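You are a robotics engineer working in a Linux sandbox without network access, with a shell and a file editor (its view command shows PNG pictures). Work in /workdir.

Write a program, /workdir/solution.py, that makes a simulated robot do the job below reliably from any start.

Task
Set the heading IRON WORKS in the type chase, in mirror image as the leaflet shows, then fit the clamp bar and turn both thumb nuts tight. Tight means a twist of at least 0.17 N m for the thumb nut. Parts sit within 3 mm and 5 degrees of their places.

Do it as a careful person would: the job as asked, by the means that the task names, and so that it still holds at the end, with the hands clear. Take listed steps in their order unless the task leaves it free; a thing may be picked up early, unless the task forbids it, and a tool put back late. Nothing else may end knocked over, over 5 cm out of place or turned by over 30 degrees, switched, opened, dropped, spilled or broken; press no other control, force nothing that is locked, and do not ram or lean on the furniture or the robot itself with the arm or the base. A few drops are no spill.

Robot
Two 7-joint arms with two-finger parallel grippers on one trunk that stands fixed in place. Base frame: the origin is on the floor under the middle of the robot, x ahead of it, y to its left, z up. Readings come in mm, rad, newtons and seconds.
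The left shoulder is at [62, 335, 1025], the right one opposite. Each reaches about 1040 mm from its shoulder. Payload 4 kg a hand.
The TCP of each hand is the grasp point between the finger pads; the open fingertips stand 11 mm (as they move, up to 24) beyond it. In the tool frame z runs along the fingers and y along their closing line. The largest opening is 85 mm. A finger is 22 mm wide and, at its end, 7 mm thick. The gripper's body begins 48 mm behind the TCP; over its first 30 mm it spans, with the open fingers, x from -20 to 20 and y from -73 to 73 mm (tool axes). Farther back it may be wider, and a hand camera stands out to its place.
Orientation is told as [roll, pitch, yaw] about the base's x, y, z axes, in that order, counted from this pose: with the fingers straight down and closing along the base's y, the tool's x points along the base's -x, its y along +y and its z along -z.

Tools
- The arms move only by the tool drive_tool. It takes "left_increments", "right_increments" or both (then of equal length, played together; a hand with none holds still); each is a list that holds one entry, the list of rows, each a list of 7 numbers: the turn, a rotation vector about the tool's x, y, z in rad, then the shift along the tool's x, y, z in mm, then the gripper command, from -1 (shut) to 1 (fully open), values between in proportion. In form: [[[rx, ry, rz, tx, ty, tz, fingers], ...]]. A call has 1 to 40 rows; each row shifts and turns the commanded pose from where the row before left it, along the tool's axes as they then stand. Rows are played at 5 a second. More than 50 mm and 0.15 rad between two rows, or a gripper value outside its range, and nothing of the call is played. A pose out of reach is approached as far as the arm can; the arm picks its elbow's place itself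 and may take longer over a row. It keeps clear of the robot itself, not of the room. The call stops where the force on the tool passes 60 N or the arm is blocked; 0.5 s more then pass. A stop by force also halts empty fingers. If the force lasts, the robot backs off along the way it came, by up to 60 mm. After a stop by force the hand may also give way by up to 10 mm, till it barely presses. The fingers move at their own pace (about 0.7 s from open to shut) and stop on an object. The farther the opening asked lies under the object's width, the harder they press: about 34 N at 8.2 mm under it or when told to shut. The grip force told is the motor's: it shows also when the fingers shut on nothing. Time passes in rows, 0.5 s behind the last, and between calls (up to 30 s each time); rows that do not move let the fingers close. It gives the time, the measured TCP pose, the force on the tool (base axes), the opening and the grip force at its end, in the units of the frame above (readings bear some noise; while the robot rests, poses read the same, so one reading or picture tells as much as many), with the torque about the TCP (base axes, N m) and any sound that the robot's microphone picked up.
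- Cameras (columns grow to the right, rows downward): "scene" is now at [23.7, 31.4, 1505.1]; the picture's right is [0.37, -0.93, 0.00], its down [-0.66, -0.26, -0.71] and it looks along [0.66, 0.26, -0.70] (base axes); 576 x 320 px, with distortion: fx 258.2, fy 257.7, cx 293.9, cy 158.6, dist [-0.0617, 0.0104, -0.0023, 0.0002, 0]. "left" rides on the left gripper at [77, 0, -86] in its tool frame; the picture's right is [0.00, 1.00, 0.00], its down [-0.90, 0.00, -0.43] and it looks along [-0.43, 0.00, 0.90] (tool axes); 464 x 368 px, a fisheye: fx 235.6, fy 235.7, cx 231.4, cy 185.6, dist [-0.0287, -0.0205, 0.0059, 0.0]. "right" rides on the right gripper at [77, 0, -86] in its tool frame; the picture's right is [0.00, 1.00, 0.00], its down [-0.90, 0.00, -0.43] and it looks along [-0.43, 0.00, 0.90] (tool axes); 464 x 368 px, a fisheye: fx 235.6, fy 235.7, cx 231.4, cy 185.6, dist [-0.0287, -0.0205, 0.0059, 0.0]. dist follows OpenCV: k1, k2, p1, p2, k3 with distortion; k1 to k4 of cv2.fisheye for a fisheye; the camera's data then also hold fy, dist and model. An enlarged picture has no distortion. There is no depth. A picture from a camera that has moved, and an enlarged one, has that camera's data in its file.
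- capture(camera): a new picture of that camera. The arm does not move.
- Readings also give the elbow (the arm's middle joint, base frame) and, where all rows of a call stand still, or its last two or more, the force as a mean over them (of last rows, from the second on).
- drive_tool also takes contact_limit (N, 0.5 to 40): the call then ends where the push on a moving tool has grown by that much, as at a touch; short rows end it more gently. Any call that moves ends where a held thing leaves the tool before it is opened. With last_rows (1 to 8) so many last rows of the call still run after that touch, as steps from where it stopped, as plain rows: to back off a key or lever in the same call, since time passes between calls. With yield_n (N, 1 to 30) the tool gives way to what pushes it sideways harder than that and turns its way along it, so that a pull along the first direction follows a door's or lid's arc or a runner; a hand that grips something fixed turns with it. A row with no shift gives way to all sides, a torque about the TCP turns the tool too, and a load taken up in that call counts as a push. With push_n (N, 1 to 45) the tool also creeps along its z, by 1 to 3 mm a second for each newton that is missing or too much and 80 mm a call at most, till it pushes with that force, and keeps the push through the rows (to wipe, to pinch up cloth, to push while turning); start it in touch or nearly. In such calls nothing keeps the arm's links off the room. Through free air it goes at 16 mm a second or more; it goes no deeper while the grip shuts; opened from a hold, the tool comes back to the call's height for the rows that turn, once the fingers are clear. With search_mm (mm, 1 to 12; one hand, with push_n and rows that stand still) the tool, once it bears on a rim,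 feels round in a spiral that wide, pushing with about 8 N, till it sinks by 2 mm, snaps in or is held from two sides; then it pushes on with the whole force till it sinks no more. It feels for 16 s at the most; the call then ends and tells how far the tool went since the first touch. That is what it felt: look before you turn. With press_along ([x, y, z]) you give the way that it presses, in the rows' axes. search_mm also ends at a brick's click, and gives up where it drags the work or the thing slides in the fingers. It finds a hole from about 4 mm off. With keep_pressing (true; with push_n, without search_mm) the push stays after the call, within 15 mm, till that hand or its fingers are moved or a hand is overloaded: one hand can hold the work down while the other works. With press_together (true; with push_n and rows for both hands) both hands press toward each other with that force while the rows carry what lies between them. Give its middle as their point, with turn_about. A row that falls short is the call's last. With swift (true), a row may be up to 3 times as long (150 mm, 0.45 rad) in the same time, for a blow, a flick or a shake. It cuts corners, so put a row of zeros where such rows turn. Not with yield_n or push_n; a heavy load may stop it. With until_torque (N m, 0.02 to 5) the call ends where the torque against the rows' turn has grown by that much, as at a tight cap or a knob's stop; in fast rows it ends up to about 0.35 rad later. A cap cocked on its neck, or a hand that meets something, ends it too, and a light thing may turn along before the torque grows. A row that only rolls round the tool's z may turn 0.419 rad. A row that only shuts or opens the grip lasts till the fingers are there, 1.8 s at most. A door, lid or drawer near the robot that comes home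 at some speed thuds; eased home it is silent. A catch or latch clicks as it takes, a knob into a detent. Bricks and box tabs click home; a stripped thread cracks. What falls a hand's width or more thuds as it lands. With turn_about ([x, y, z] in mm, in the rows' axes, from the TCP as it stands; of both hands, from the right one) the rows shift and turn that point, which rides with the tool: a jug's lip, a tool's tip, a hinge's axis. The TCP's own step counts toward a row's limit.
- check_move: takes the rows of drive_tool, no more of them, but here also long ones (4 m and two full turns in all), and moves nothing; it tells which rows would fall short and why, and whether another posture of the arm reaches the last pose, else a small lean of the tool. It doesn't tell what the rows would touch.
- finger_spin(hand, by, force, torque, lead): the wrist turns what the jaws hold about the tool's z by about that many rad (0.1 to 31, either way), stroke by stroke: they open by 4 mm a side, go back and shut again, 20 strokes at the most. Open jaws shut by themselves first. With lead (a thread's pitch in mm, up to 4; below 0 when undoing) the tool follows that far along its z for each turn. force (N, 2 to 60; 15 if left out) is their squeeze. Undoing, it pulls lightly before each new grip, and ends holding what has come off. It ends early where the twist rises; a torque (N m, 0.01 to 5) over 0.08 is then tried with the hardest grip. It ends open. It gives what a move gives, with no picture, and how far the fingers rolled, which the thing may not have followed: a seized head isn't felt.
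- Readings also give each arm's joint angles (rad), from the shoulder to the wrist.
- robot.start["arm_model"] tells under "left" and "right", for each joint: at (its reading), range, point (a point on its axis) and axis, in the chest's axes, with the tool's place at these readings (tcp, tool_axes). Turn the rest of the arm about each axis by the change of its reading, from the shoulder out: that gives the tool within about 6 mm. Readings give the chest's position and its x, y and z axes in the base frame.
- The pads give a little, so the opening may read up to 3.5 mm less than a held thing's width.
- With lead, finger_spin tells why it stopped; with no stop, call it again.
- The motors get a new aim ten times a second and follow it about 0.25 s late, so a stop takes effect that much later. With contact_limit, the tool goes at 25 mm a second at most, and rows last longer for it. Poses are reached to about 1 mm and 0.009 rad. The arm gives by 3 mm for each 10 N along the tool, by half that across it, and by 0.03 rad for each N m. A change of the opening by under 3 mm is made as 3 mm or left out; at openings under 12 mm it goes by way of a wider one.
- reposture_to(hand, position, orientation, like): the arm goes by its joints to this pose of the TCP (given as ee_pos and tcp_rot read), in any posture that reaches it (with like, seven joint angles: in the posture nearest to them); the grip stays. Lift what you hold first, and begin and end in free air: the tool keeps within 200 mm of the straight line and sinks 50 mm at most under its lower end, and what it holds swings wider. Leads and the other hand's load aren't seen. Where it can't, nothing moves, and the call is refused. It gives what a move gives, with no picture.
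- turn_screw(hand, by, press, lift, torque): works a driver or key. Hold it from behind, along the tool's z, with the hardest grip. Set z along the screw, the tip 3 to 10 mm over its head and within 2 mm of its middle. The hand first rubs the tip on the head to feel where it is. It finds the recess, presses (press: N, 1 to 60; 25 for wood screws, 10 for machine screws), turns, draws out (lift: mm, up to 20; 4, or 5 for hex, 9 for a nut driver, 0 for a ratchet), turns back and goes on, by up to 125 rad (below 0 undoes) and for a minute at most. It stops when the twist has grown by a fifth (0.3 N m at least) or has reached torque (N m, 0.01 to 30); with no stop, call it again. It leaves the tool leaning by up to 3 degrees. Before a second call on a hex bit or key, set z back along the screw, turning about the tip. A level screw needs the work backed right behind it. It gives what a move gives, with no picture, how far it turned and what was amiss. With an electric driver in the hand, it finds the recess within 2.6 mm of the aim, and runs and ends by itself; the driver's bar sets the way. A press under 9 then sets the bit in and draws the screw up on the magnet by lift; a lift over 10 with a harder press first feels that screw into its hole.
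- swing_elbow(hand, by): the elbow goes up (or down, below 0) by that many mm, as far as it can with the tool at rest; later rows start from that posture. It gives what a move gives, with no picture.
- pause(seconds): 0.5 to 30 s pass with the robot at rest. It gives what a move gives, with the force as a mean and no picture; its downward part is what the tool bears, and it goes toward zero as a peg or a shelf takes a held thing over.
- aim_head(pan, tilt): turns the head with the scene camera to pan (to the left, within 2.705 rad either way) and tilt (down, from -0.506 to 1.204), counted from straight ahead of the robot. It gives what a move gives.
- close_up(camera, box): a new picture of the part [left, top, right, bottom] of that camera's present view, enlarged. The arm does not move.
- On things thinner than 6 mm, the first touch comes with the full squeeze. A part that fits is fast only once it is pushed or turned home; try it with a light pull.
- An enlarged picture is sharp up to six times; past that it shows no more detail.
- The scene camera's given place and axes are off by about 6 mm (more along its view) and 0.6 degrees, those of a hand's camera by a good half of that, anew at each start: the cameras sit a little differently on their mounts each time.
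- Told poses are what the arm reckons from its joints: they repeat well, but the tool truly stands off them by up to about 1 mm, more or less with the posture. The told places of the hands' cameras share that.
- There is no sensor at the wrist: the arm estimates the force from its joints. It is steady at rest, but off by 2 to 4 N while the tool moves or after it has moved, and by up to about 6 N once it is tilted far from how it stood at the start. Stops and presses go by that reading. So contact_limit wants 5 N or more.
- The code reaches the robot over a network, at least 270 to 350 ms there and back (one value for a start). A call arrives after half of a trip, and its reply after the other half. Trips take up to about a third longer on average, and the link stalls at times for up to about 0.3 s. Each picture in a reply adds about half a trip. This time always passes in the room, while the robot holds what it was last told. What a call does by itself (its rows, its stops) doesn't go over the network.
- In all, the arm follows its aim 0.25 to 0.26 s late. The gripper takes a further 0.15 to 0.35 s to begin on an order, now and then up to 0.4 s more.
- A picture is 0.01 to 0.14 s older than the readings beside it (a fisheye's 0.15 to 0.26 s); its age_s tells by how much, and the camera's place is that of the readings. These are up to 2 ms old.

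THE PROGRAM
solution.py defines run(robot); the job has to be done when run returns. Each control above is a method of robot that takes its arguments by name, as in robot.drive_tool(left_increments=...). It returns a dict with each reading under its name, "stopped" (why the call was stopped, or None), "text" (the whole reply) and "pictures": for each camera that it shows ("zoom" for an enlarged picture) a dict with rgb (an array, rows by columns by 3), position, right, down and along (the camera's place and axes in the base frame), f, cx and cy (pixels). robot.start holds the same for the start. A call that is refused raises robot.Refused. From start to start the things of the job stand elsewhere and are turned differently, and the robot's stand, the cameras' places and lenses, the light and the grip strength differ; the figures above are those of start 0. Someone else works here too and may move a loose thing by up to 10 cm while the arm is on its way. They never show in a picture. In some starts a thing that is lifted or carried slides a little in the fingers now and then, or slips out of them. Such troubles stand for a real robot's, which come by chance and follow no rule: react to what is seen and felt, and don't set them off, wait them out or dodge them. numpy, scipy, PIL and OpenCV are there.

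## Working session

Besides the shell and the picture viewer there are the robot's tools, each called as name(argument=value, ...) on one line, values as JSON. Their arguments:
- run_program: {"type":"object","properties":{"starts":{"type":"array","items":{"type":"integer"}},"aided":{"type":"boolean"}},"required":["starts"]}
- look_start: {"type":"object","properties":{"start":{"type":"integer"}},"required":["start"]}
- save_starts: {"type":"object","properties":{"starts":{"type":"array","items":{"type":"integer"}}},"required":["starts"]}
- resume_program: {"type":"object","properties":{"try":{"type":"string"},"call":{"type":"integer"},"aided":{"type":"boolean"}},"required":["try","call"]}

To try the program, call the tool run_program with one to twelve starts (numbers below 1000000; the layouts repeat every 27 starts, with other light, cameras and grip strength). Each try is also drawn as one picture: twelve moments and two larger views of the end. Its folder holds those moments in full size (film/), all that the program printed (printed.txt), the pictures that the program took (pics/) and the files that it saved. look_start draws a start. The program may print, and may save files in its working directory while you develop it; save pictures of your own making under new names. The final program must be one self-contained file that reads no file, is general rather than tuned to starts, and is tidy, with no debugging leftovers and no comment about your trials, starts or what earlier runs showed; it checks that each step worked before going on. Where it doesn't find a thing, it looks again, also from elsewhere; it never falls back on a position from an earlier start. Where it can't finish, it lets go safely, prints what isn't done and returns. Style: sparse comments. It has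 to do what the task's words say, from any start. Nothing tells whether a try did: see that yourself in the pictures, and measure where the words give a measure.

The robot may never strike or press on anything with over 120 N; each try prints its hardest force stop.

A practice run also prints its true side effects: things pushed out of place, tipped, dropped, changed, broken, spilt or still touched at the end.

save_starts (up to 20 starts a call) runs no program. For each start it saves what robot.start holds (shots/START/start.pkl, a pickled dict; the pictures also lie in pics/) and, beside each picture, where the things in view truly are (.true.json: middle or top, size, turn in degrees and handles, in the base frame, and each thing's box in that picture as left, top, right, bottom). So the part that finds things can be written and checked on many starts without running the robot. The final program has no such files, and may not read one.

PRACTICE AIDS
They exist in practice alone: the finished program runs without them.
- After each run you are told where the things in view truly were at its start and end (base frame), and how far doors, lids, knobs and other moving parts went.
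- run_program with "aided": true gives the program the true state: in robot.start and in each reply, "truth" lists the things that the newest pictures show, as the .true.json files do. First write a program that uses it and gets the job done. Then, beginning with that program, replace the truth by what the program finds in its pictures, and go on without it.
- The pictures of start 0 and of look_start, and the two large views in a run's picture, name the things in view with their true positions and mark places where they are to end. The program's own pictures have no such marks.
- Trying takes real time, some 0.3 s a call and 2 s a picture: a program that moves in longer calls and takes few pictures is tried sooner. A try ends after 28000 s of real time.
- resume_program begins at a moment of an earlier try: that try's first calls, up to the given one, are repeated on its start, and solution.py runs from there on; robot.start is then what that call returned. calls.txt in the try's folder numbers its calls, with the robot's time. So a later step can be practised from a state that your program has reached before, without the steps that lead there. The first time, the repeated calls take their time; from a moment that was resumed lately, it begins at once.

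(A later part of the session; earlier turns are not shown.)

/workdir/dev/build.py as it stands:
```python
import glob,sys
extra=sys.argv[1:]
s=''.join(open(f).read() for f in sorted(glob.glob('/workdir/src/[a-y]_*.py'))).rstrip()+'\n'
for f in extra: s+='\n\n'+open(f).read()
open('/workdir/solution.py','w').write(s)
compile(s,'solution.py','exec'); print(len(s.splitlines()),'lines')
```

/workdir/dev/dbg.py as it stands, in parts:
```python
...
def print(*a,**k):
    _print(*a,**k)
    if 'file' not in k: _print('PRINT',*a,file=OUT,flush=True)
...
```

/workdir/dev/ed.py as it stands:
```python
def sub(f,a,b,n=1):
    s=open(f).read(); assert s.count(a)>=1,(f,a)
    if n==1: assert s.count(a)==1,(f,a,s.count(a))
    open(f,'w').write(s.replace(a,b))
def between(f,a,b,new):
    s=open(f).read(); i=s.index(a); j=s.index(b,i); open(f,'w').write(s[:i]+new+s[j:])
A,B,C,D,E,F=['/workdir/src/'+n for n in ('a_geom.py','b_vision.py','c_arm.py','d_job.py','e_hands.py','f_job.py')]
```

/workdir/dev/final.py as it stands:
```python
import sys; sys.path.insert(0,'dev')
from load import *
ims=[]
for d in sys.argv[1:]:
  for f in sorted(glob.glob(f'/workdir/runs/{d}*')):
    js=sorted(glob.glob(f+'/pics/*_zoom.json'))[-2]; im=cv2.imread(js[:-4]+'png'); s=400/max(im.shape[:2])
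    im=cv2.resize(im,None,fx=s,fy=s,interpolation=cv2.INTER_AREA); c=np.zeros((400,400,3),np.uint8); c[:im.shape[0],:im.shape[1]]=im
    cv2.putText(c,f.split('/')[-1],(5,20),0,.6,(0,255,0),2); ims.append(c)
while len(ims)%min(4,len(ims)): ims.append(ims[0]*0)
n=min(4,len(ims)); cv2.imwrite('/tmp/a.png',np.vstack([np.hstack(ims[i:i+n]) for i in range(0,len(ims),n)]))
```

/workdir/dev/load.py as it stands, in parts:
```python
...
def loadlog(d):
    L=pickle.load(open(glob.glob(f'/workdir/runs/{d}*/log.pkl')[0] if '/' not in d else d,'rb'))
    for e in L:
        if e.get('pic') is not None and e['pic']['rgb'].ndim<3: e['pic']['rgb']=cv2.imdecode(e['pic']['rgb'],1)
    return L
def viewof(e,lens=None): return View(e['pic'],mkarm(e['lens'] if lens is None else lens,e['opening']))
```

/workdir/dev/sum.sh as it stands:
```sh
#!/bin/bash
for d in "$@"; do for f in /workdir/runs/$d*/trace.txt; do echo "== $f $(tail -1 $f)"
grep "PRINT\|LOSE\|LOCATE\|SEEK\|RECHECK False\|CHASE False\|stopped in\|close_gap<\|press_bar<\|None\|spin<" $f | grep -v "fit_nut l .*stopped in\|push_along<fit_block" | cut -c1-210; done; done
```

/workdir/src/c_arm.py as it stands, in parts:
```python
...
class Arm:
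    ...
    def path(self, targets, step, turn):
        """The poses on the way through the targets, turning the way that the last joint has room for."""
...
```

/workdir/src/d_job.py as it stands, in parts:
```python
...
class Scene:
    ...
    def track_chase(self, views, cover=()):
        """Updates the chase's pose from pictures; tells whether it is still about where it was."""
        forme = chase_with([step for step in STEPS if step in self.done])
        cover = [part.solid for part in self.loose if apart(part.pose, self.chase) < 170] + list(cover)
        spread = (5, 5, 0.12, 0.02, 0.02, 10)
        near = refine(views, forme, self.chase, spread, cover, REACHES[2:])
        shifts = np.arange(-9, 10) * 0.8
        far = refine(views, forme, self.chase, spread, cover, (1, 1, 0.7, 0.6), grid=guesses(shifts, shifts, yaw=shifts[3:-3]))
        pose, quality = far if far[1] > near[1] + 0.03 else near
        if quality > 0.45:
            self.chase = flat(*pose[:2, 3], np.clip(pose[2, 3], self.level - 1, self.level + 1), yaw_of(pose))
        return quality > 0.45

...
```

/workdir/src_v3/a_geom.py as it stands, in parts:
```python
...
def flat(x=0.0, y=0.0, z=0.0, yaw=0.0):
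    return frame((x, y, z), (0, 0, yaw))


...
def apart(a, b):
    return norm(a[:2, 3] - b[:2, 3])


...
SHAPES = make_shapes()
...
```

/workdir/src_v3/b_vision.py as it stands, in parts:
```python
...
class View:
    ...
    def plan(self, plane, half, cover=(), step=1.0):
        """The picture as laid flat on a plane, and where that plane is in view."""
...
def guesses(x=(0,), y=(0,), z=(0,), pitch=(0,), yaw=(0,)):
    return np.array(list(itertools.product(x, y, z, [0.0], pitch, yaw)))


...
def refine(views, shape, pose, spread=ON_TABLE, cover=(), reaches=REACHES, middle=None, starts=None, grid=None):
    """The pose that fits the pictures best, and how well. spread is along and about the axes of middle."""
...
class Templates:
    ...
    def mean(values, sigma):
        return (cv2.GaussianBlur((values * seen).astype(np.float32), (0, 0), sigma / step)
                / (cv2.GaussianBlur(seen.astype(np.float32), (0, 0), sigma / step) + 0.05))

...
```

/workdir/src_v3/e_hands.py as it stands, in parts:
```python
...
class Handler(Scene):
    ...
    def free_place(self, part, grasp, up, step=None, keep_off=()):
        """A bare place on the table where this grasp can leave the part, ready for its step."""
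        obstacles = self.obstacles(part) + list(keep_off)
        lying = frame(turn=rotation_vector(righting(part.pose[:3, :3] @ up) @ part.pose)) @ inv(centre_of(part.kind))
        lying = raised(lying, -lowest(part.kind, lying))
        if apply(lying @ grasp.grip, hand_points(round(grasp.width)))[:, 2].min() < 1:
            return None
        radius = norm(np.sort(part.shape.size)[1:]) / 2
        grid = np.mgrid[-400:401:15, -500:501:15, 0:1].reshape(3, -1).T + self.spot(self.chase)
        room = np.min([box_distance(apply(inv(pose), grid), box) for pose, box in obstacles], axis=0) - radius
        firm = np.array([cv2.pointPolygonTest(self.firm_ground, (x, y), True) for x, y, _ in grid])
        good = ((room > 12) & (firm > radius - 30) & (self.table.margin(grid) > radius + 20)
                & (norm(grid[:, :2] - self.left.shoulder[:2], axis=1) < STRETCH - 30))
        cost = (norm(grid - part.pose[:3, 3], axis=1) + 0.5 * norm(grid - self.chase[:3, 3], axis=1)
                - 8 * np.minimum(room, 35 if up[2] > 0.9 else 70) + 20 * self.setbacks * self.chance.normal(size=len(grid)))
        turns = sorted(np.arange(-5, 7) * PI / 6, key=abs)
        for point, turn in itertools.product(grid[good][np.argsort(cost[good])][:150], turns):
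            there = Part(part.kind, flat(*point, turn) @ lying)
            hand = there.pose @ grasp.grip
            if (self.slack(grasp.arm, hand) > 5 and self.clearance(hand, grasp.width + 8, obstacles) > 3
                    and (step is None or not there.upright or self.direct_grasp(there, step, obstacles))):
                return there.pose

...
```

```bash
cd /workdir; bash dev/sum.sh 024; python dev/final.py 024
```

```text
== /workdir/runs/024_start111/trace.txt real 2108 cpu 88
90 carry l t 203.9 [704.1, 459.3, 821.4] F [-1.9, 2.3, 0.4] op 20.0 q7 -0.3 stopped in row 14 (left hand): the held thing left the tool; the comma
LOSE ('N', 702.8, 459.6, 796.4, 'up', 0.0, 0.0, 1.0, 'yaw', 27, 'q', 0.83)
PRINT N in line 1: it slipped out of the fingers; trying again
SEEK [('N', 697.7, 485.7, 750.5, 'up', 0.0, 0.0, 1.0, 'yaw', 43, 'q', 0.82)]
137 go<shut_hand_at<close_gap<fit_block l t 283.6 [741.8, 305.2, 824.6] F [-1.1, 2.5, -0.4] op 0.0 q7 -1.5 
138 close_gap<fit_block l t 286.6 [742.1, 305.1, 780.1] F [0.3, 0.5, 3.1] op 0.0 q7 -1.5 
139 push_along<close_gap<fit_block l t 289.4 [742.7, 298.6, 780.3] F [-1.5, 4.7, 1.4] op 0.0 q7 -1.5 
140 close_gap<fit_block l t 290.6 [742.4, 300.0, 780.3] F [-1.4, 0.6, 1.9] op 0.0 q7 -1.5 
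141 close_gap<fit_block l t 291.6 [742.5, 300.8, 804.8] F [-2.0, 0.4, 0.8] op 0.0 q7 -1.5 
142 check<close_gap<fit_block l t 293.0 [742.8, 301.2, 840.5] F [-0.3, 2.5, -0.2] op 34.1 q7 -1.5 
143 pic 44 check<close_gap<fit_block
254 carry l t 504.3 [610.6, 243.3, 811.2] F [-1.9, 1.5, -1.8] op 36.4 q7 -0.0 stopped in row 24 (left hand): the held thing left the tool; the comma
LOSE ('bar', 603.3, 244.1, 789.9, 'up', 0.0, -0.0, 1.0, 'yaw', -90, 'q', 0.81)
PRINT clamp bar: it slipped out of the fingers; trying again
SEEK [('bar', 606.7, 214.4, 745.5, 'up', 0.0, 0.0, 1.0, 'yaw', -87, 'q', 0.79)]
292 spin<run_down<fit_nut l t 629.9 [749.1, 320.9, 791.8] F [-3.6, 2.6, 1.3] op 36.0 q7 2.8  fingers rolled=15.533 strokes=6
294 spin<run_down<fit_nut l t 704.6 [749.6, 320.8, 787.6] F [-3.0, 1.4, 1.6] op 36.0 q7 2.8  fingers rolled=15.708 strokes=6
296 spin<run_down<fit_nut l t 780.9 [749.2, 320.6, 790.0] F [0.0, 1.5, 2.4] op 36.8 q7 0.2 the twist at the wrist rose to the torque asked for fingers rolled=9.634 strokes=7
298 spin<run_down<fit_nut l t 853.9 [749.7, 319.9, 789.2] F [-2.7, 2.2, 0.9] op 36.0 q7 2.7  fingers rolled=15.184 strokes=6
300 spin<run_down<fit_nut l t 915.9 [748.8, 320.8, 788.4] F [-1.9, -0.2, 1.8] op 36.0 q7 2.7  fingers rolled=9.425 strokes=5
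302 spin<run_down<fit_nut l t 990.4 [749.5, 320.5, 788.9] F [-1.8, 0.0, 0.8] op 36.0 q7 1.2  fingers rolled=10.996 strokes=6
304 spin<run_down<fit_nut l t 1057.7 [749.0, 321.0, 789.8] F [-2.4, -0.2, 2.1] op 35.6 q7 3.1  fingers rolled=11.188 strokes=7
307 spin<run_down<fit_nut l t 1081.9 [748.5, 320.9, 789.0] F [-1.0, -0.1, 1.5] op 35.6 q7 -2.8 the twist at the wrist rose to the torque asked for fingers rolled=0.541 strokes=2
335 spin<run_down<fit_nut l t 1198.1 [689.0, 320.8, 791.5] F [-1.3, 1.5, 3.6] op 35.6 q7 2.8  fingers rolled=15.708 strokes=6
337 spin<run_down<fit_nut l t 1270.7 [689.3, 320.9, 785.9] F [-1.5, 0.3, -0.7] op 35.6 q7 2.8  fingers rolled=15.708 strokes=6
339 spin<run_down<fit_nut l t 1358.1 [689.0, 321.0, 788.1] F [-3.3, -1.4, 0.9] op 35.6 q7 -0.2  fingers rolled=13.387 strokes=8
341 spin<run_down<fit_nut l t 1405.0 [688.9, 320.8, 790.6] F [-1.7, 1.3, 1.3] op 35.6 q7 0.3 the twist at the wrist rose to the torque asked for fingers rolled=6.824 strokes=5
343 spin<run_down<fit_nut l t 1483.5 [688.7, 320.9, 789.4] F [-1.5, 0.2, -0.5] op 36.0 q7 1.8 the twist at the wrist rose to the torque asked for fingers rolled=13.98 strokes=7
PRINT All is set and tight.
== /workdir/runs/024_start115/trace.txt real 1779 cpu 84
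RECHECK False ('S', 573.4, 217.3, 749.6, 'up', 0.0, 0.0, 1.0, 'yaw', 69, 'q', 0.88) left 12.0
SEEK [('S', 639.3, 175.4, 749.6, 'up', 0.0, 0.0, 1.0, 'yaw', 71, 'q', 0.91)]
86 go<shut_hand_at<close_gap<fit_block l t 192.0 [650.5, 243.0, 824.4] F [-1.7, -1.3, 1.3] op 0.0 q7 -0.2 
87 close_gap<fit_block l t 195.0 [650.7, 242.8, 779.2] F [1.9, 0.9, 3.0] op 0.0 q7 -0.2 
88 push_along<close_gap<fit_block l t 197.6 [645.5, 243.3, 780.3] F [3.1, -0.7, 0.7] op 0.0 q7 -0.2 
89 close_gap<fit_block l t 198.6 [646.9, 243.5, 780.2] F [0.8, 0.0, -0.7] op 0.0 q7 -0.2 
90 close_gap<fit_block l t 199.6 [646.9, 243.2, 804.9] F [0.3, 0.1, 0.3] op 0.0 q7 -0.2 
91 check<close_gap<fit_block l t 201.0 [647.5, 243.6, 840.9] F [-1.3, 0.3, 1.3] op 34.1 q7 -0.2 
92 pic 27 check<close_gap<fit_block
194 carry<put_down<shift<take l t 374.3 [736.8, 465.2, 818.2] F [-1.5, 0.8, 0.9] op 20.0 q7 -0.6 stopped in row 7 (left hand): the held thing left the tool; the comman
LOSE ('R', 740.9, 468.9, 795.9, 'up', -0.0, 0.01, 1.0, 'yaw', -136, 'q', 0.75)
PRINT R in line 2: it slipped out of the fingers; trying again
SEEK [('R', 758.1, 476.5, 749.6, 'up', -0.0, 0.0, 1.0, 'yaw', -138, 'q', 0.84)]
280 spin<run_down<fit_nut l t 585.5 [761.9, 227.6, 791.5] F [-0.2, 1.8, 1.2] op 35.6 q7 2.7  fingers rolled=15.359 strokes=6
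282 spin<run_down<fit_nut l t 658.3 [762.0, 227.5, 786.6] F [-0.5, 1.8, 0.9] op 35.6 q7 2.7  fingers rolled=15.708 strokes=6
284 spin<run_down<fit_nut l t 727.5 [761.9, 227.1, 788.1] F [-1.2, 1.5, 0.9] op 36.0 q7 0.4 the twist at the wrist rose to the torque asked for fingers rolled=9.844 strokes=6
286 spin<run_down<fit_nut l t 760.5 [761.4, 227.4, 789.2] F [0.5, 0.0, 0.8] op 36.8 q7 0.8 the twist at the wrist rose to the torque asked for fingers rolled=3.578 strokes=4
300 spin<run_down<fit_nut l t 839.5 [766.5, 287.1, 791.4] F [-1.4, 2.4, 2.9] op 35.6 q7 2.7  fingers rolled=15.359 strokes=6
302 spin<run_down<fit_nut l t 912.1 [766.6, 287.2, 785.7] F [-0.6, 3.0, 1.5] op 35.6 q7 2.7  fingers rolled=15.708 strokes=6
304 spin<run_down<fit_nut l t 983.5 [765.2, 287.0, 787.9] F [1.3, 3.1, 0.8] op 36.0 q7 1.0  fingers rolled=10.821 strokes=6
306 spin<run_down<fit_nut l t 1015.1 [766.4, 287.2, 789.4] F [0.1, 0.3, 0.8] op 35.6 q7 0.4 the twist at the wrist rose to the torque asked for fingers rolled=2.164 strokes=4
308 spin<run_down<fit_nut l t 1046.6 [766.4, 287.4, 789.1] F [-0.8, 1.0, 1.7] op 36.0 q7 0.4 the twist at the wrist rose to the torque asked for fingers rolled=2.862 strokes=4
PRINT All is set and tight.
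== /workdir/runs/024_start116/trace.txt real 1669 cpu 84
27 put_down<shift<draw_chase_near l t 89.4 [618.7, 400.2, 772.1] F [-2.0, -1.9, 3.1] op 30.0 q7 0.1 stopped in row 3 (left hand): the force on the tool changed by as much
285 spin<run_down<fit_nut l t 612.9 [766.6, 384.3, 792.9] F [-1.5, -2.0, 1.1] op 35.5 q7 2.7  fingers rolled=15.359 strokes=6
287 spin<run_down<fit_nut l t 685.8 [767.7, 384.5, 789.4] F [-1.0, -1.3, 0.8] op 35.5 q7 2.7  fingers rolled=15.708 strokes=6
289 spin<run_down<fit_nut l t 746.3 [766.7, 383.6, 790.2] F [-1.8, -0.8, 1.8] op 36.3 q7 0.6 the twist at the wrist rose to the torque asked for fingers rolled=6.754 strokes=6
291 spin<run_down<fit_nut l t 759.2 [767.2, 383.5, 790.6] F [-0.9, -0.3, 2.4] op 35.1 q7 0.6 the twist at the wrist rose to the torque asked for fingers rolled=0.017 strokes=2
315 spin<run_down<fit_nut l t 858.6 [708.2, 397.7, 794.2] F [-2.4, 0.0, -0.1] op 35.1 q7 2.7  fingers rolled=15.533 strokes=6
317 spin<run_down<fit_nut l t 931.9 [707.9, 397.5, 788.9] F [0.2, -1.2, 1.6] op 35.1 q7 2.9  fingers rolled=15.882 strokes=6
319 spin<run_down<fit_nut l t 981.5 [707.8, 397.8, 790.8] F [-0.9, -2.7, 0.6] op 35.1 q7 0.4 the twist at the wrist rose to the torque asked for fingers rolled=6.51 strokes=5
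321 spin<run_down<fit_nut l t 994.6 [709.3, 397.5, 790.9] F [-2.2, -1.1, 1.0] op 35.1 q7 0.5 the twist at the wrist rose to the torque asked for fingers rolled=0.017 strokes=2
PRINT All is set and tight.
== /workdir/runs/024_start117/trace.txt real 1459 cpu 80
134 put_down<shift<take l t 277.8 [742.2, 238.1, 770.3] F [1.6, 0.4, 2.4] op 30.0 q7 -2.1 stopped in row 3 (left hand): the force on the tool changed by as much
RECHECK False ('nut', 603.1, -93.5, 745.9, 'up', 0.0, 0.0, 1.0, 'yaw', 0, 'q', 0.74) left 12.0
SEEK [('nut', 552.3, -47.3, 745.9, 'up', 0.0, 0.0, 1.0, 'yaw', 0, 'q', 0.78), ('nut', 541.0, -140.1, 745.9, 'up', 0.0, 0.0, 1.0, 'yaw', 0, 'q', 0.76)]
278 spin<run_down<fit_nut l t 594.2 [628.2, 295.6, 791.1] F [2.4, 0.4, 0.5] op 35.3 q7 2.9  fingers rolled=15.882 strokes=6
281 spin<run_down<fit_nut l t 670.0 [628.9, 295.7, 789.2] F [2.2, 1.2, 0.9] op 35.3 q7 2.1  fingers rolled=17.977 strokes=6
283 spin<run_down<fit_nut l t 698.5 [628.5, 295.2, 789.1] F [2.8, -0.1, 0.7] op 35.3 q7 1.9 the twist at the wrist rose to the torque asked for fingers rolled=3.351 strokes=3
285 spin<run_down<fit_nut l t 711.9 [628.2, 295.0, 790.4] F [1.8, 0.7, -0.3] op 35.3 q7 1.9 the twist at the wrist rose to the torque asked for fingers rolled=0.035 strokes=2
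299 spin<run_down<fit_nut l t 797.1 [568.3, 301.6, 791.9] F [3.5, 1.1, -0.4] op 35.3 q7 2.8  fingers rolled=16.057 strokes=6
302 spin<run_down<fit_nut l t 874.1 [568.5, 301.3, 789.3] F [1.0, 0.5, 0.5] op 35.3 q7 2.1  fingers rolled=17.977 strokes=6
304 spin<run_down<fit_nut l t 902.9 [568.7, 301.8, 789.2] F [2.6, 1.5, 1.1] op 35.3 q7 2.0 the twist at the wrist rose to the torque asked for fingers rolled=3.351 strokes=3
306 spin<run_down<fit_nut l t 915.9 [568.5, 302.0, 790.1] F [2.7, 0.7, 1.1] op 35.3 q7 2.0 the twist at the wrist rose to the torque asked for fingers rolled=0.035 strokes=2
PRINT All is set and tight.
== /workdir/runs/024_start119/trace.txt real 1653 cpu 81
273 spin<run_down<fit_nut l t 580.7 [652.2, 177.2, 791.5] F [-1.6, 1.4, -2.2] op 35.3 q7 2.7  fingers rolled=15.708 strokes=6
276 spin<run_down<fit_nut l t 657.5 [651.8, 177.2, 787.1] F [-0.1, 1.4, -0.1] op 35.3 q7 1.9  fingers rolled=17.977 strokes=6
278 spin<run_down<fit_nut l t 694.9 [652.4, 177.0, 789.3] F [-0.7, 2.8, -2.0] op 35.6 q7 0.4 the twist at the wrist rose to the torque asked for fingers rolled=4.241 strokes=4
280 spin<run_down<fit_nut l t 732.5 [651.5, 177.6, 789.2] F [-1.6, 1.2, -2.9] op 35.6 q7 0.4 the twist at the wrist rose to the torque asked for fingers rolled=3.037 strokes=5
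306 spin<run_down<fit_nut l t 846.2 [709.9, 189.6, 792.1] F [-0.4, 1.7, -0.3] op 36.4 q7 2.7  fingers rolled=15.533 strokes=6
308 spin<run_down<fit_nut l t 919.0 [709.9, 189.1, 786.0] F [-1.8, -0.7, -2.0] op 35.3 q7 2.7  fingers rolled=15.708 strokes=6
310 spin<run_down<fit_nut l t 982.1 [710.5, 189.2, 787.3] F [-2.4, -0.1, -1.6] op 35.6 q7 0.3 the twist at the wrist rose to the torque asked for fingers rolled=9.652 strokes=6
312 spin<run_down<fit_nut l t 1026.5 [710.6, 189.4, 788.2] F [-1.7, 0.3, -2.1] op 35.6 q7 -0.2 the twist at the wrist rose to the torque asked for fingers rolled=2.461 strokes=6
PRINT All is set and tight.
== /workdir/runs/024_start160/trace.txt real 1775 cpu 90
134 carry l t 262.6 [718.8, 429.2, 821.6] F [-0.9, 0.3, 0.8] op 20.0 q7 -1.0 stopped in row 4 (left hand): the held thing left the tool; the comman
LOSE ('O', 719.6, 430.3, 796.0, 'up', 0.0, -0.0, 1.0, 'yaw', -108, 'q', 0.71)
PRINT O in line 1: it slipped out of the fingers; trying again
SEEK [('O', 729.4, 451.1, 750.0, 'up', 0.0, 0.0, 1.0, 'yaw', 84, 'q', 0.75), ('O', 737.1, -65.7, 750.0, 'up', 0.0, 0.0, 1.0, 'yaw', 121, 'q', 0.73)]
347 spin<run_down<fit_nut l t 716.5 [745.8, 165.4, 790.3] F [-0.7, 0.9, -0.3] op 35.2 q7 2.7  fingers rolled=15.359 strokes=6
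349 spin<run_down<fit_nut l t 789.8 [746.1, 165.5, 787.4] F [1.6, -1.1, -0.1] op 35.2 q7 2.7  fingers rolled=15.708 strokes=6
351 spin<run_down<fit_nut l t 849.6 [746.2, 165.4, 787.9] F [1.1, -0.2, -0.5] op 35.6 q7 0.8 the twist at the wrist rose to the torque asked for fingers rolled=6.999 strokes=6
353 spin<run_down<fit_nut l t 877.4 [746.5, 165.5, 790.4] F [0.1, -1.4, -0.5] op 35.6 q7 -0.1 the twist at the wrist rose to the torque asked for fingers rolled=1.937 strokes=4
367 spin<run_down<fit_nut l t 960.1 [752.7, 225.1, 792.0] F [1.2, -0.3, -1.4] op 35.2 q7 2.7  fingers rolled=15.359 strokes=6
369 spin<run_down<fit_nut l t 1034.1 [752.6, 225.0, 787.1] F [2.3, -0.9, -2.7] op 35.2 q7 2.7  fingers rolled=15.708 strokes=6
371 spin<run_down<fit_nut l t 1084.8 [752.7, 225.0, 789.3] F [0.7, -0.2, -0.9] op 35.6 q7 0.3 the twist at the wrist rose to the torque asked for fingers rolled=6.528 strokes=5
373 spin<run_down<fit_nut l t 1127.8 [752.9, 225.6, 790.6] F [0.0, -1.7, -0.4] op 35.6 q7 1.9 the twist at the wrist rose to the torque asked for fingers rolled=4.625 strokes=6
PRINT All is set and tight.
```

View /tmp/a.png

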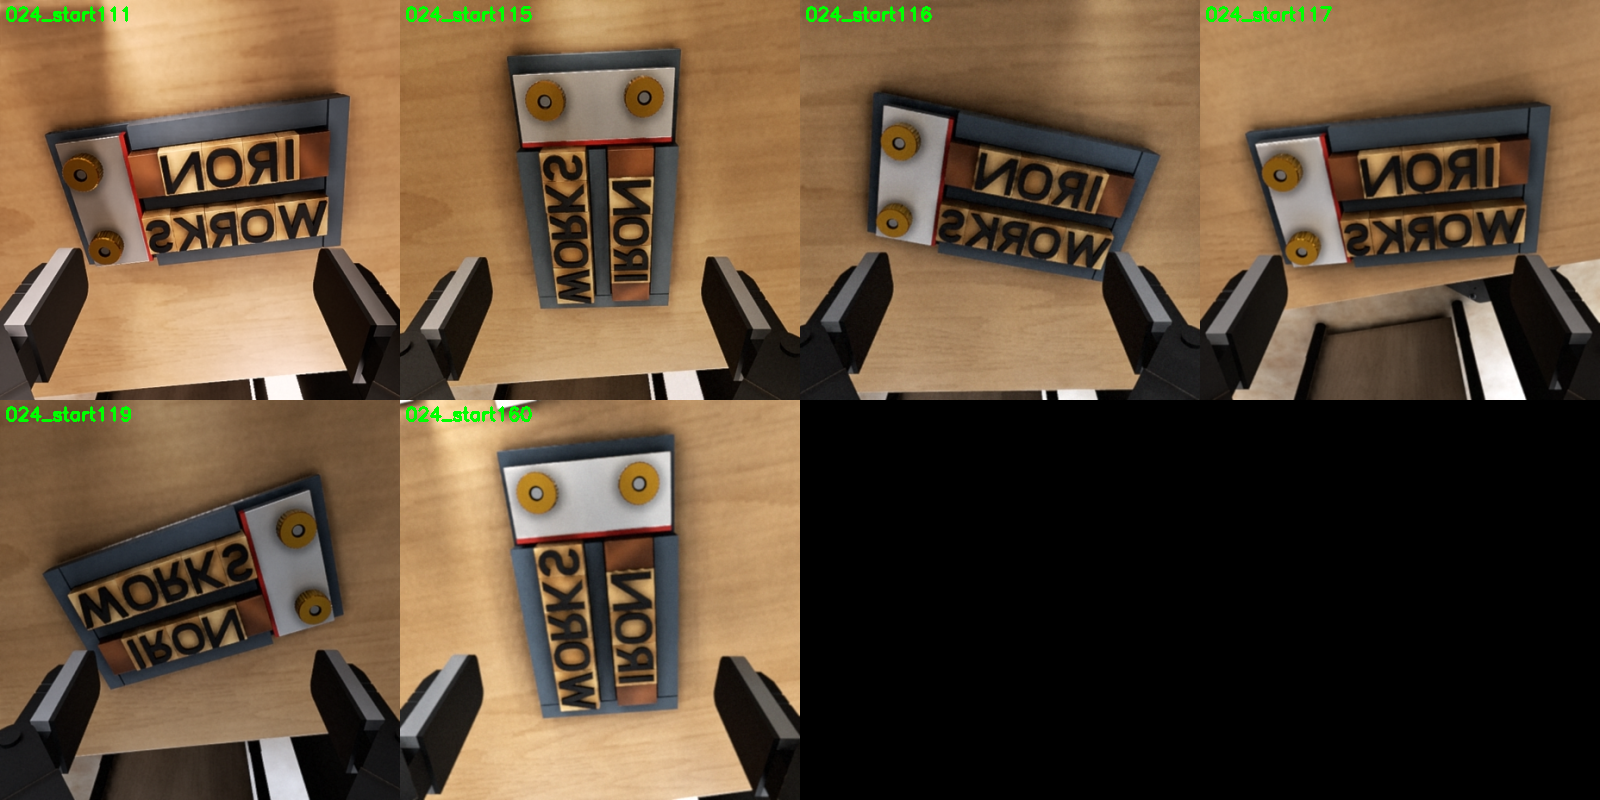

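```bash
cd /workdir; ls start0/pics pics | head -30; ls runs | head -30; ls runs/001*/pics runs/002*/pics 2>/dev/null | head -60; cat dev/load.py
```

```text
pics:

start0/pics:
000_left.json
000_left.png
000_right.json
000_right.png
000_scene.json
000_scene.png
002_start1
004_start1
005_start3
006_start3
007_start9
008_start18
009_start0
009_start12
009_start15
009_start16
010_start21
011_start3
012_start12
012_start16
012_start3
013_start21
013_start3
014_start21
015_start21
016_start37
016_start52
017_start118
017_start120
017_start125
017_start133
018_start108
018_start109
018_start110
018_start112
018_start113
runs/002_start1/pics:
000_left.json
000_left.png
000_right.json
000_right.png
000_scene.json
000_scene.png
import glob,pickle,time,json,types
G={}
for f in sorted(glob.glob('/workdir/src/[a-y]_*.py')): exec(compile(open(f).read(),f,'exec'),G)
globals().update({k:v for k,v in G.items() if not k.startswith('__')})
np.set_printoptions(precision=2,suppress=True,linewidth=200)
def kind_of(n): return {'type chase':'chase','spacing block':'spacer','clamp bar':'bar','thumb nut':'nut'}.get(n, n[7].upper() if n.startswith('letter') else None)
def mkarm(e=None,op=85): return types.SimpleNamespace(lens=np.zeros(6) if e is None else np.array(e,float),opening=op)
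def overlay(view,items,z=2,cover=()):
    im=cv2.resize((255*(view.rgb/255)**.7).astype(np.uint8),None,fx=z,fy=z,interpolation=cv2.INTER_CUBIC)
    for shape,pose in items:
        local=inv(view.camera)@pose; s=visible_samples(view,shape,local,cover)
        for uv in view.pixels(apply(local,s[:,:3])): cv2.circle(im,tuple(int(q) for q in (uv+.5)*z),1,(0,255,0),-1)
    return im[...,::-1].copy()
def loadlog(d):
    L=pickle.load(open(glob.glob(f'/workdir/runs/{d}*/log.pkl')[0] if '/' not in d else d,'rb'))
    for e in L:
        if e.get('pic') is not None and e['pic']['rgb'].ndim<3: e['pic']['rgb']=cv2.imdecode(e['pic']['rgb'],1)
    return L
def viewof(e,lens=None): return View(e['pic'],mkarm(e['lens'] if lens is None else lens,e['opening']))
```

View /workdir/runs/024_start160/film.png

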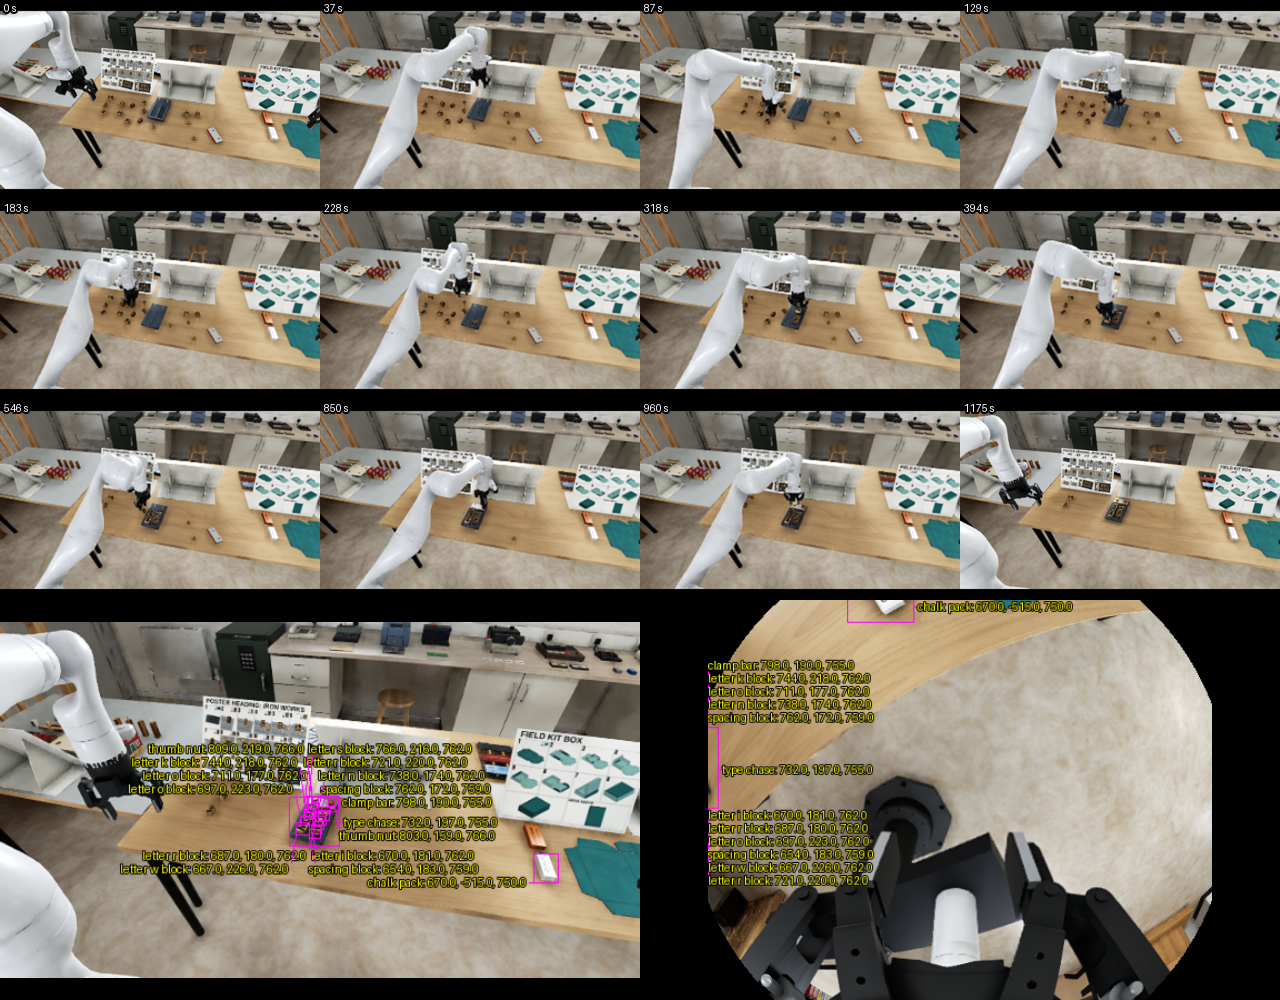

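```bash
cd /workdir; ls runs/004_start1/pics runs/005_start3/pics | head -70; ls runs/004_start1 runs/005_start3 runs/002_start1
```

```text
runs/004_start1/pics:
000_left.json
000_left.png
000_right.json
000_right.png
000_scene.json
000_scene.png
001_zoom.json
001_zoom.png
002_zoom.json
002_zoom.png
003_zoom.json
003_zoom.png
004_zoom.json
004_zoom.png
005_left.json
005_left.png

runs/005_start3/pics:
000_left.json
000_left.png
000_right.json
000_right.png
000_scene.json
000_scene.png
005_left.json
005_left.png
006_zoom.json
006_zoom.png
007_zoom.json
007_zoom.png
008_zoom.json
008_zoom.png
012_left.json
012_left.png
013_zoom.json
013_zoom.png
014_zoom.json
014_zoom.png
015_zoom.json
015_zoom.png
019_left.json
019_left.png
020_zoom.json
020_zoom.png
021_zoom.json
021_zoom.png
022_zoom.json
022_zoom.png
026_left.json
026_left.png
027_zoom.json
027_zoom.png
028_zoom.json
028_zoom.png
032_left.json
032_left.png
033_zoom.json
033_zoom.png
037_left.json
037_left.png
038_zoom.json
038_zoom.png
runs/002_start1:
pics

runs/004_start1:
calls.txt
film
film.png
pics
printed.txt
solution.py

runs/005_start3:
calls.txt
film
film.png
log.pkl
pics
printed.txt
solution.py
```

```bash
cd /workdir; python -c "
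import cv2,numpy as np
ims=[cv2.imread(f'runs/004_start1/pics/00{i}_zoom.png') for i in (1,2,3,4)]
print([i.shape for i in ims])
ims=[cv2.resize(i,(800,int(800*i.shape[0]/i.shape[1]))) for i in ims]
h=max(i.shape[0] for i in ims); ims=[np.pad(i,((0,h-i.shape[0]),(0,0),(0,0))) for i in ims]
cv2.imwrite('/tmp/a.png',np.vstack([np.hstack(ims[:2]),np.hstack(ims[2:])]))"
```

```text
[(320, 576, 3), (320, 576, 3), (320, 576, 3), (320, 576, 3)]
```

View /tmp/a.png

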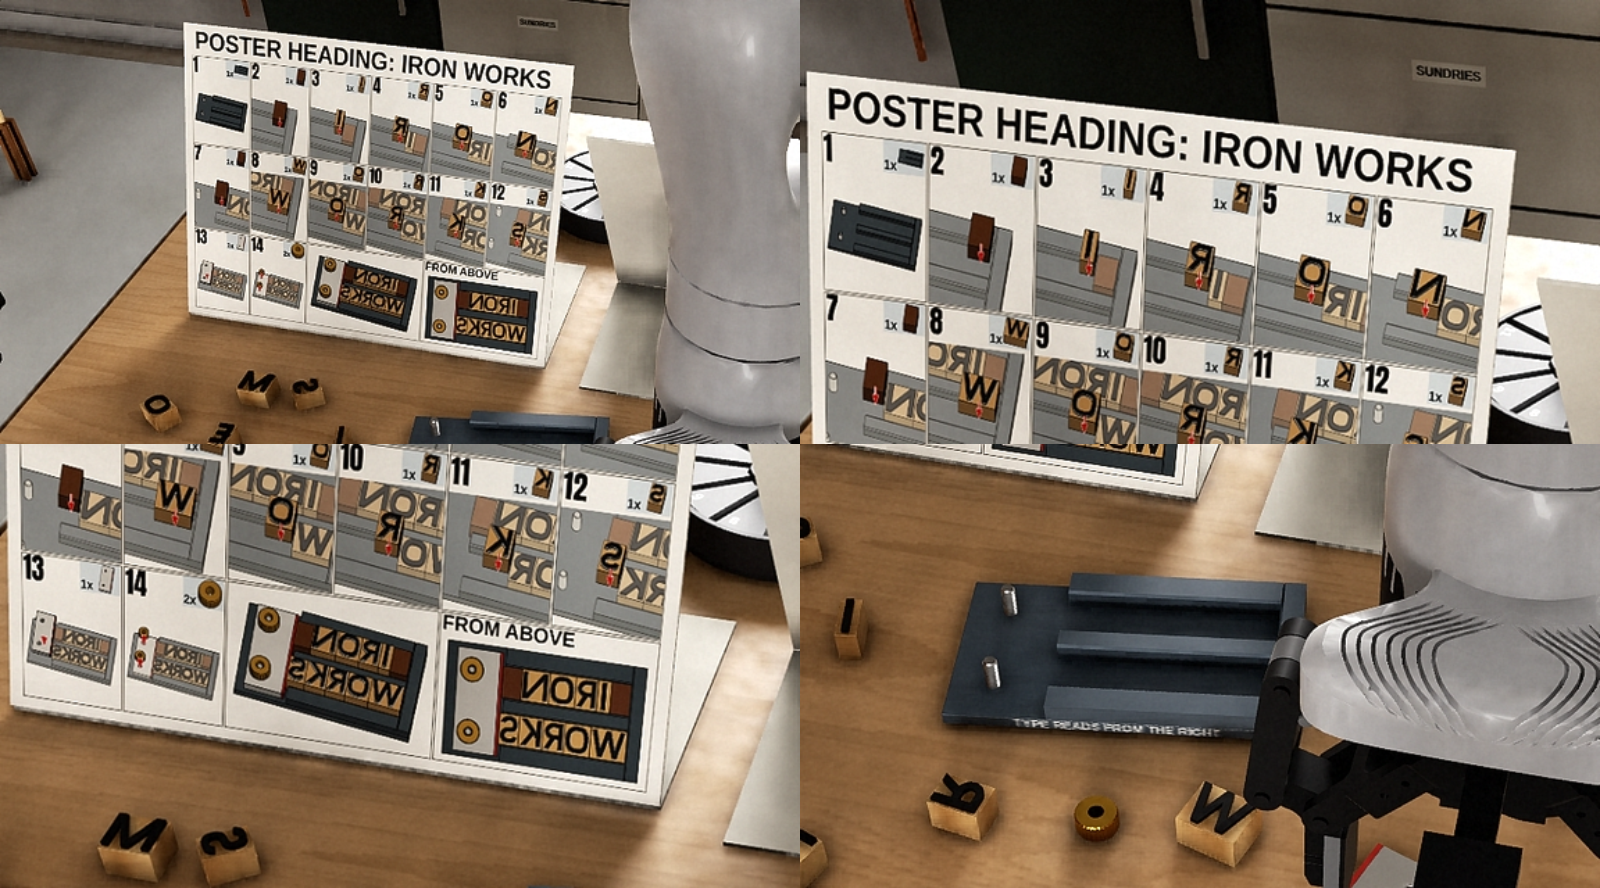

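```bash
cd /workdir; cat > /tmp/sym.py <<'EOF'
import sys; sys.path.insert(0,'dev')
from load import *
truth={'024_start160':dict(N=(640,431,-109),S=(694,285,-106),I=(585,191,-49),O=(727,450,-97)),
'024_start111':dict(N=(677,611,-66),S=(754,455,-6),I=(715,402,106),O=(552,317,20)),
'024_start115':dict(N=(643,648,-130),I=(647,508,84),O=(576,304,93)),
'024_start116':dict(S=(775,462,87),I=(600,321,-3),O=(549,443,-150)),
'024_start117':dict(N=(750,634,11),S=(624,569,-25),I=(736,438,-9),O=(723,87,43)),
'024_start119':dict(N=(636,513,-85),S=(723,482,73),I=(809,380,84),O=(732,428,67))}
acc={k:[] for k in 'NSIO'}
for d,t in truth.items():
    L=loadlog(d)
    for e in L:
        if not e['tag'].startswith('recheck'): continue
        v=viewof(e)
        for k,(x,y,a) in t.items():
            p=flat(x,y,e['level'],np.radians(a))
            if apart(v.hand,p)<12:
                p,q=refine([v],SHAPES[k],p)
                if q>.5:
                    im,_=v.plan(p@flat(z=23),20,step=.125); g=im.mean(2); g=g/np.percentile(g[60:260,60:260],90); acc[k].append(g)
rows=[]
for k,a in acc.items():
    m=np.mean(a,0); print(k,len(a))
    rows.append(np.vstack([np.clip(m*220,0,255),np.clip(128+200*(m-m[::-1,::-1]),0,255)]))
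cv2.imwrite('/tmp/a.png',np.hstack(rows).astype(np.uint8))
EOF
python /tmp/sym.py
```

```text
N 4
S 5
I 4
O 6
```

View /tmp/a.png

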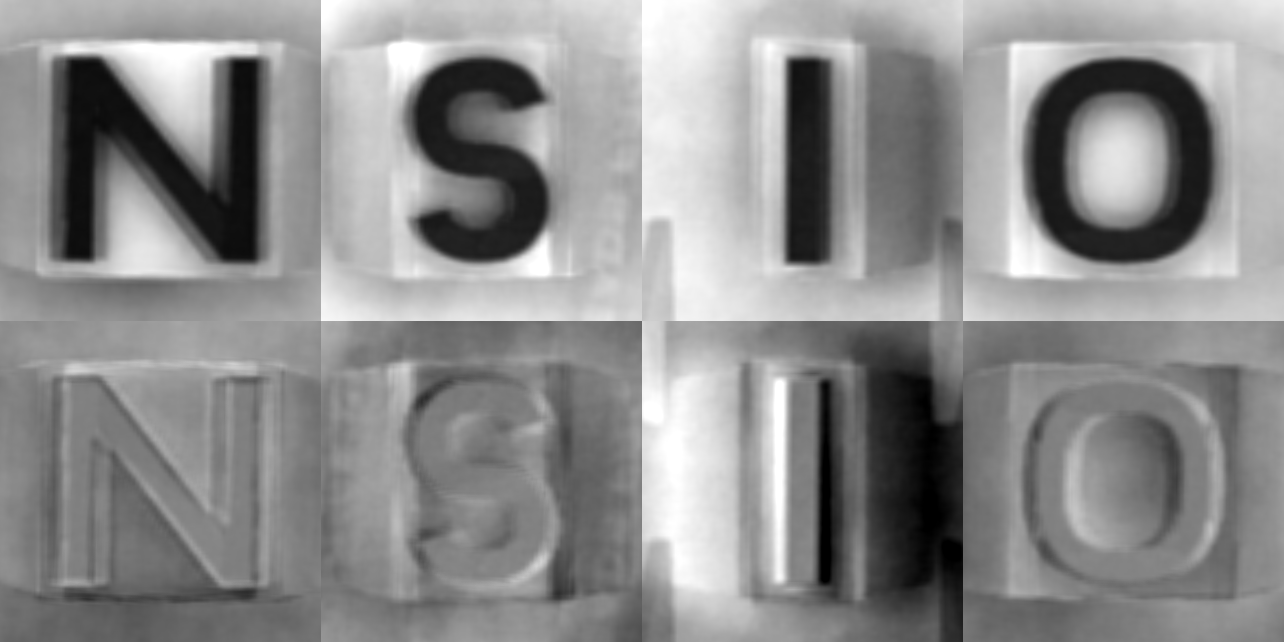

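```bash
cd /workdir; cat > /tmp/p.py <<'EOF'
import sys; sys.path.insert(0,'dev')
from ed import *
sub(D,'''        far = refine(views, forme, self.chase, spread, cover, (1, 1, 0.7, 0.6), grid=guesses(shifts, shifts, yaw=shifts[3:-3]))
''','''        grid = guesses(shifts, shifts, yaw=shifts[3:-3])
        far = refine(views, forme, self.chase, spread, cover, (1, 1, 0.7, 0.6), grid=grid)
''')
sub(E,'''                - 8 * np.minimum(room, 35 if up[2] > 0.9 else 70) + 20 * self.setbacks * self.chance.normal(size=len(grid)))
''','''                - 8 * np.minimum(room, 35 if up[2] > 0.9 else 70)
                + 20 * self.setbacks * self.chance.normal(size=len(grid)))
''')
EOF
python /tmp/p.py; python dev/build.py dev/dbg.py
```

```text
1977 lines
```

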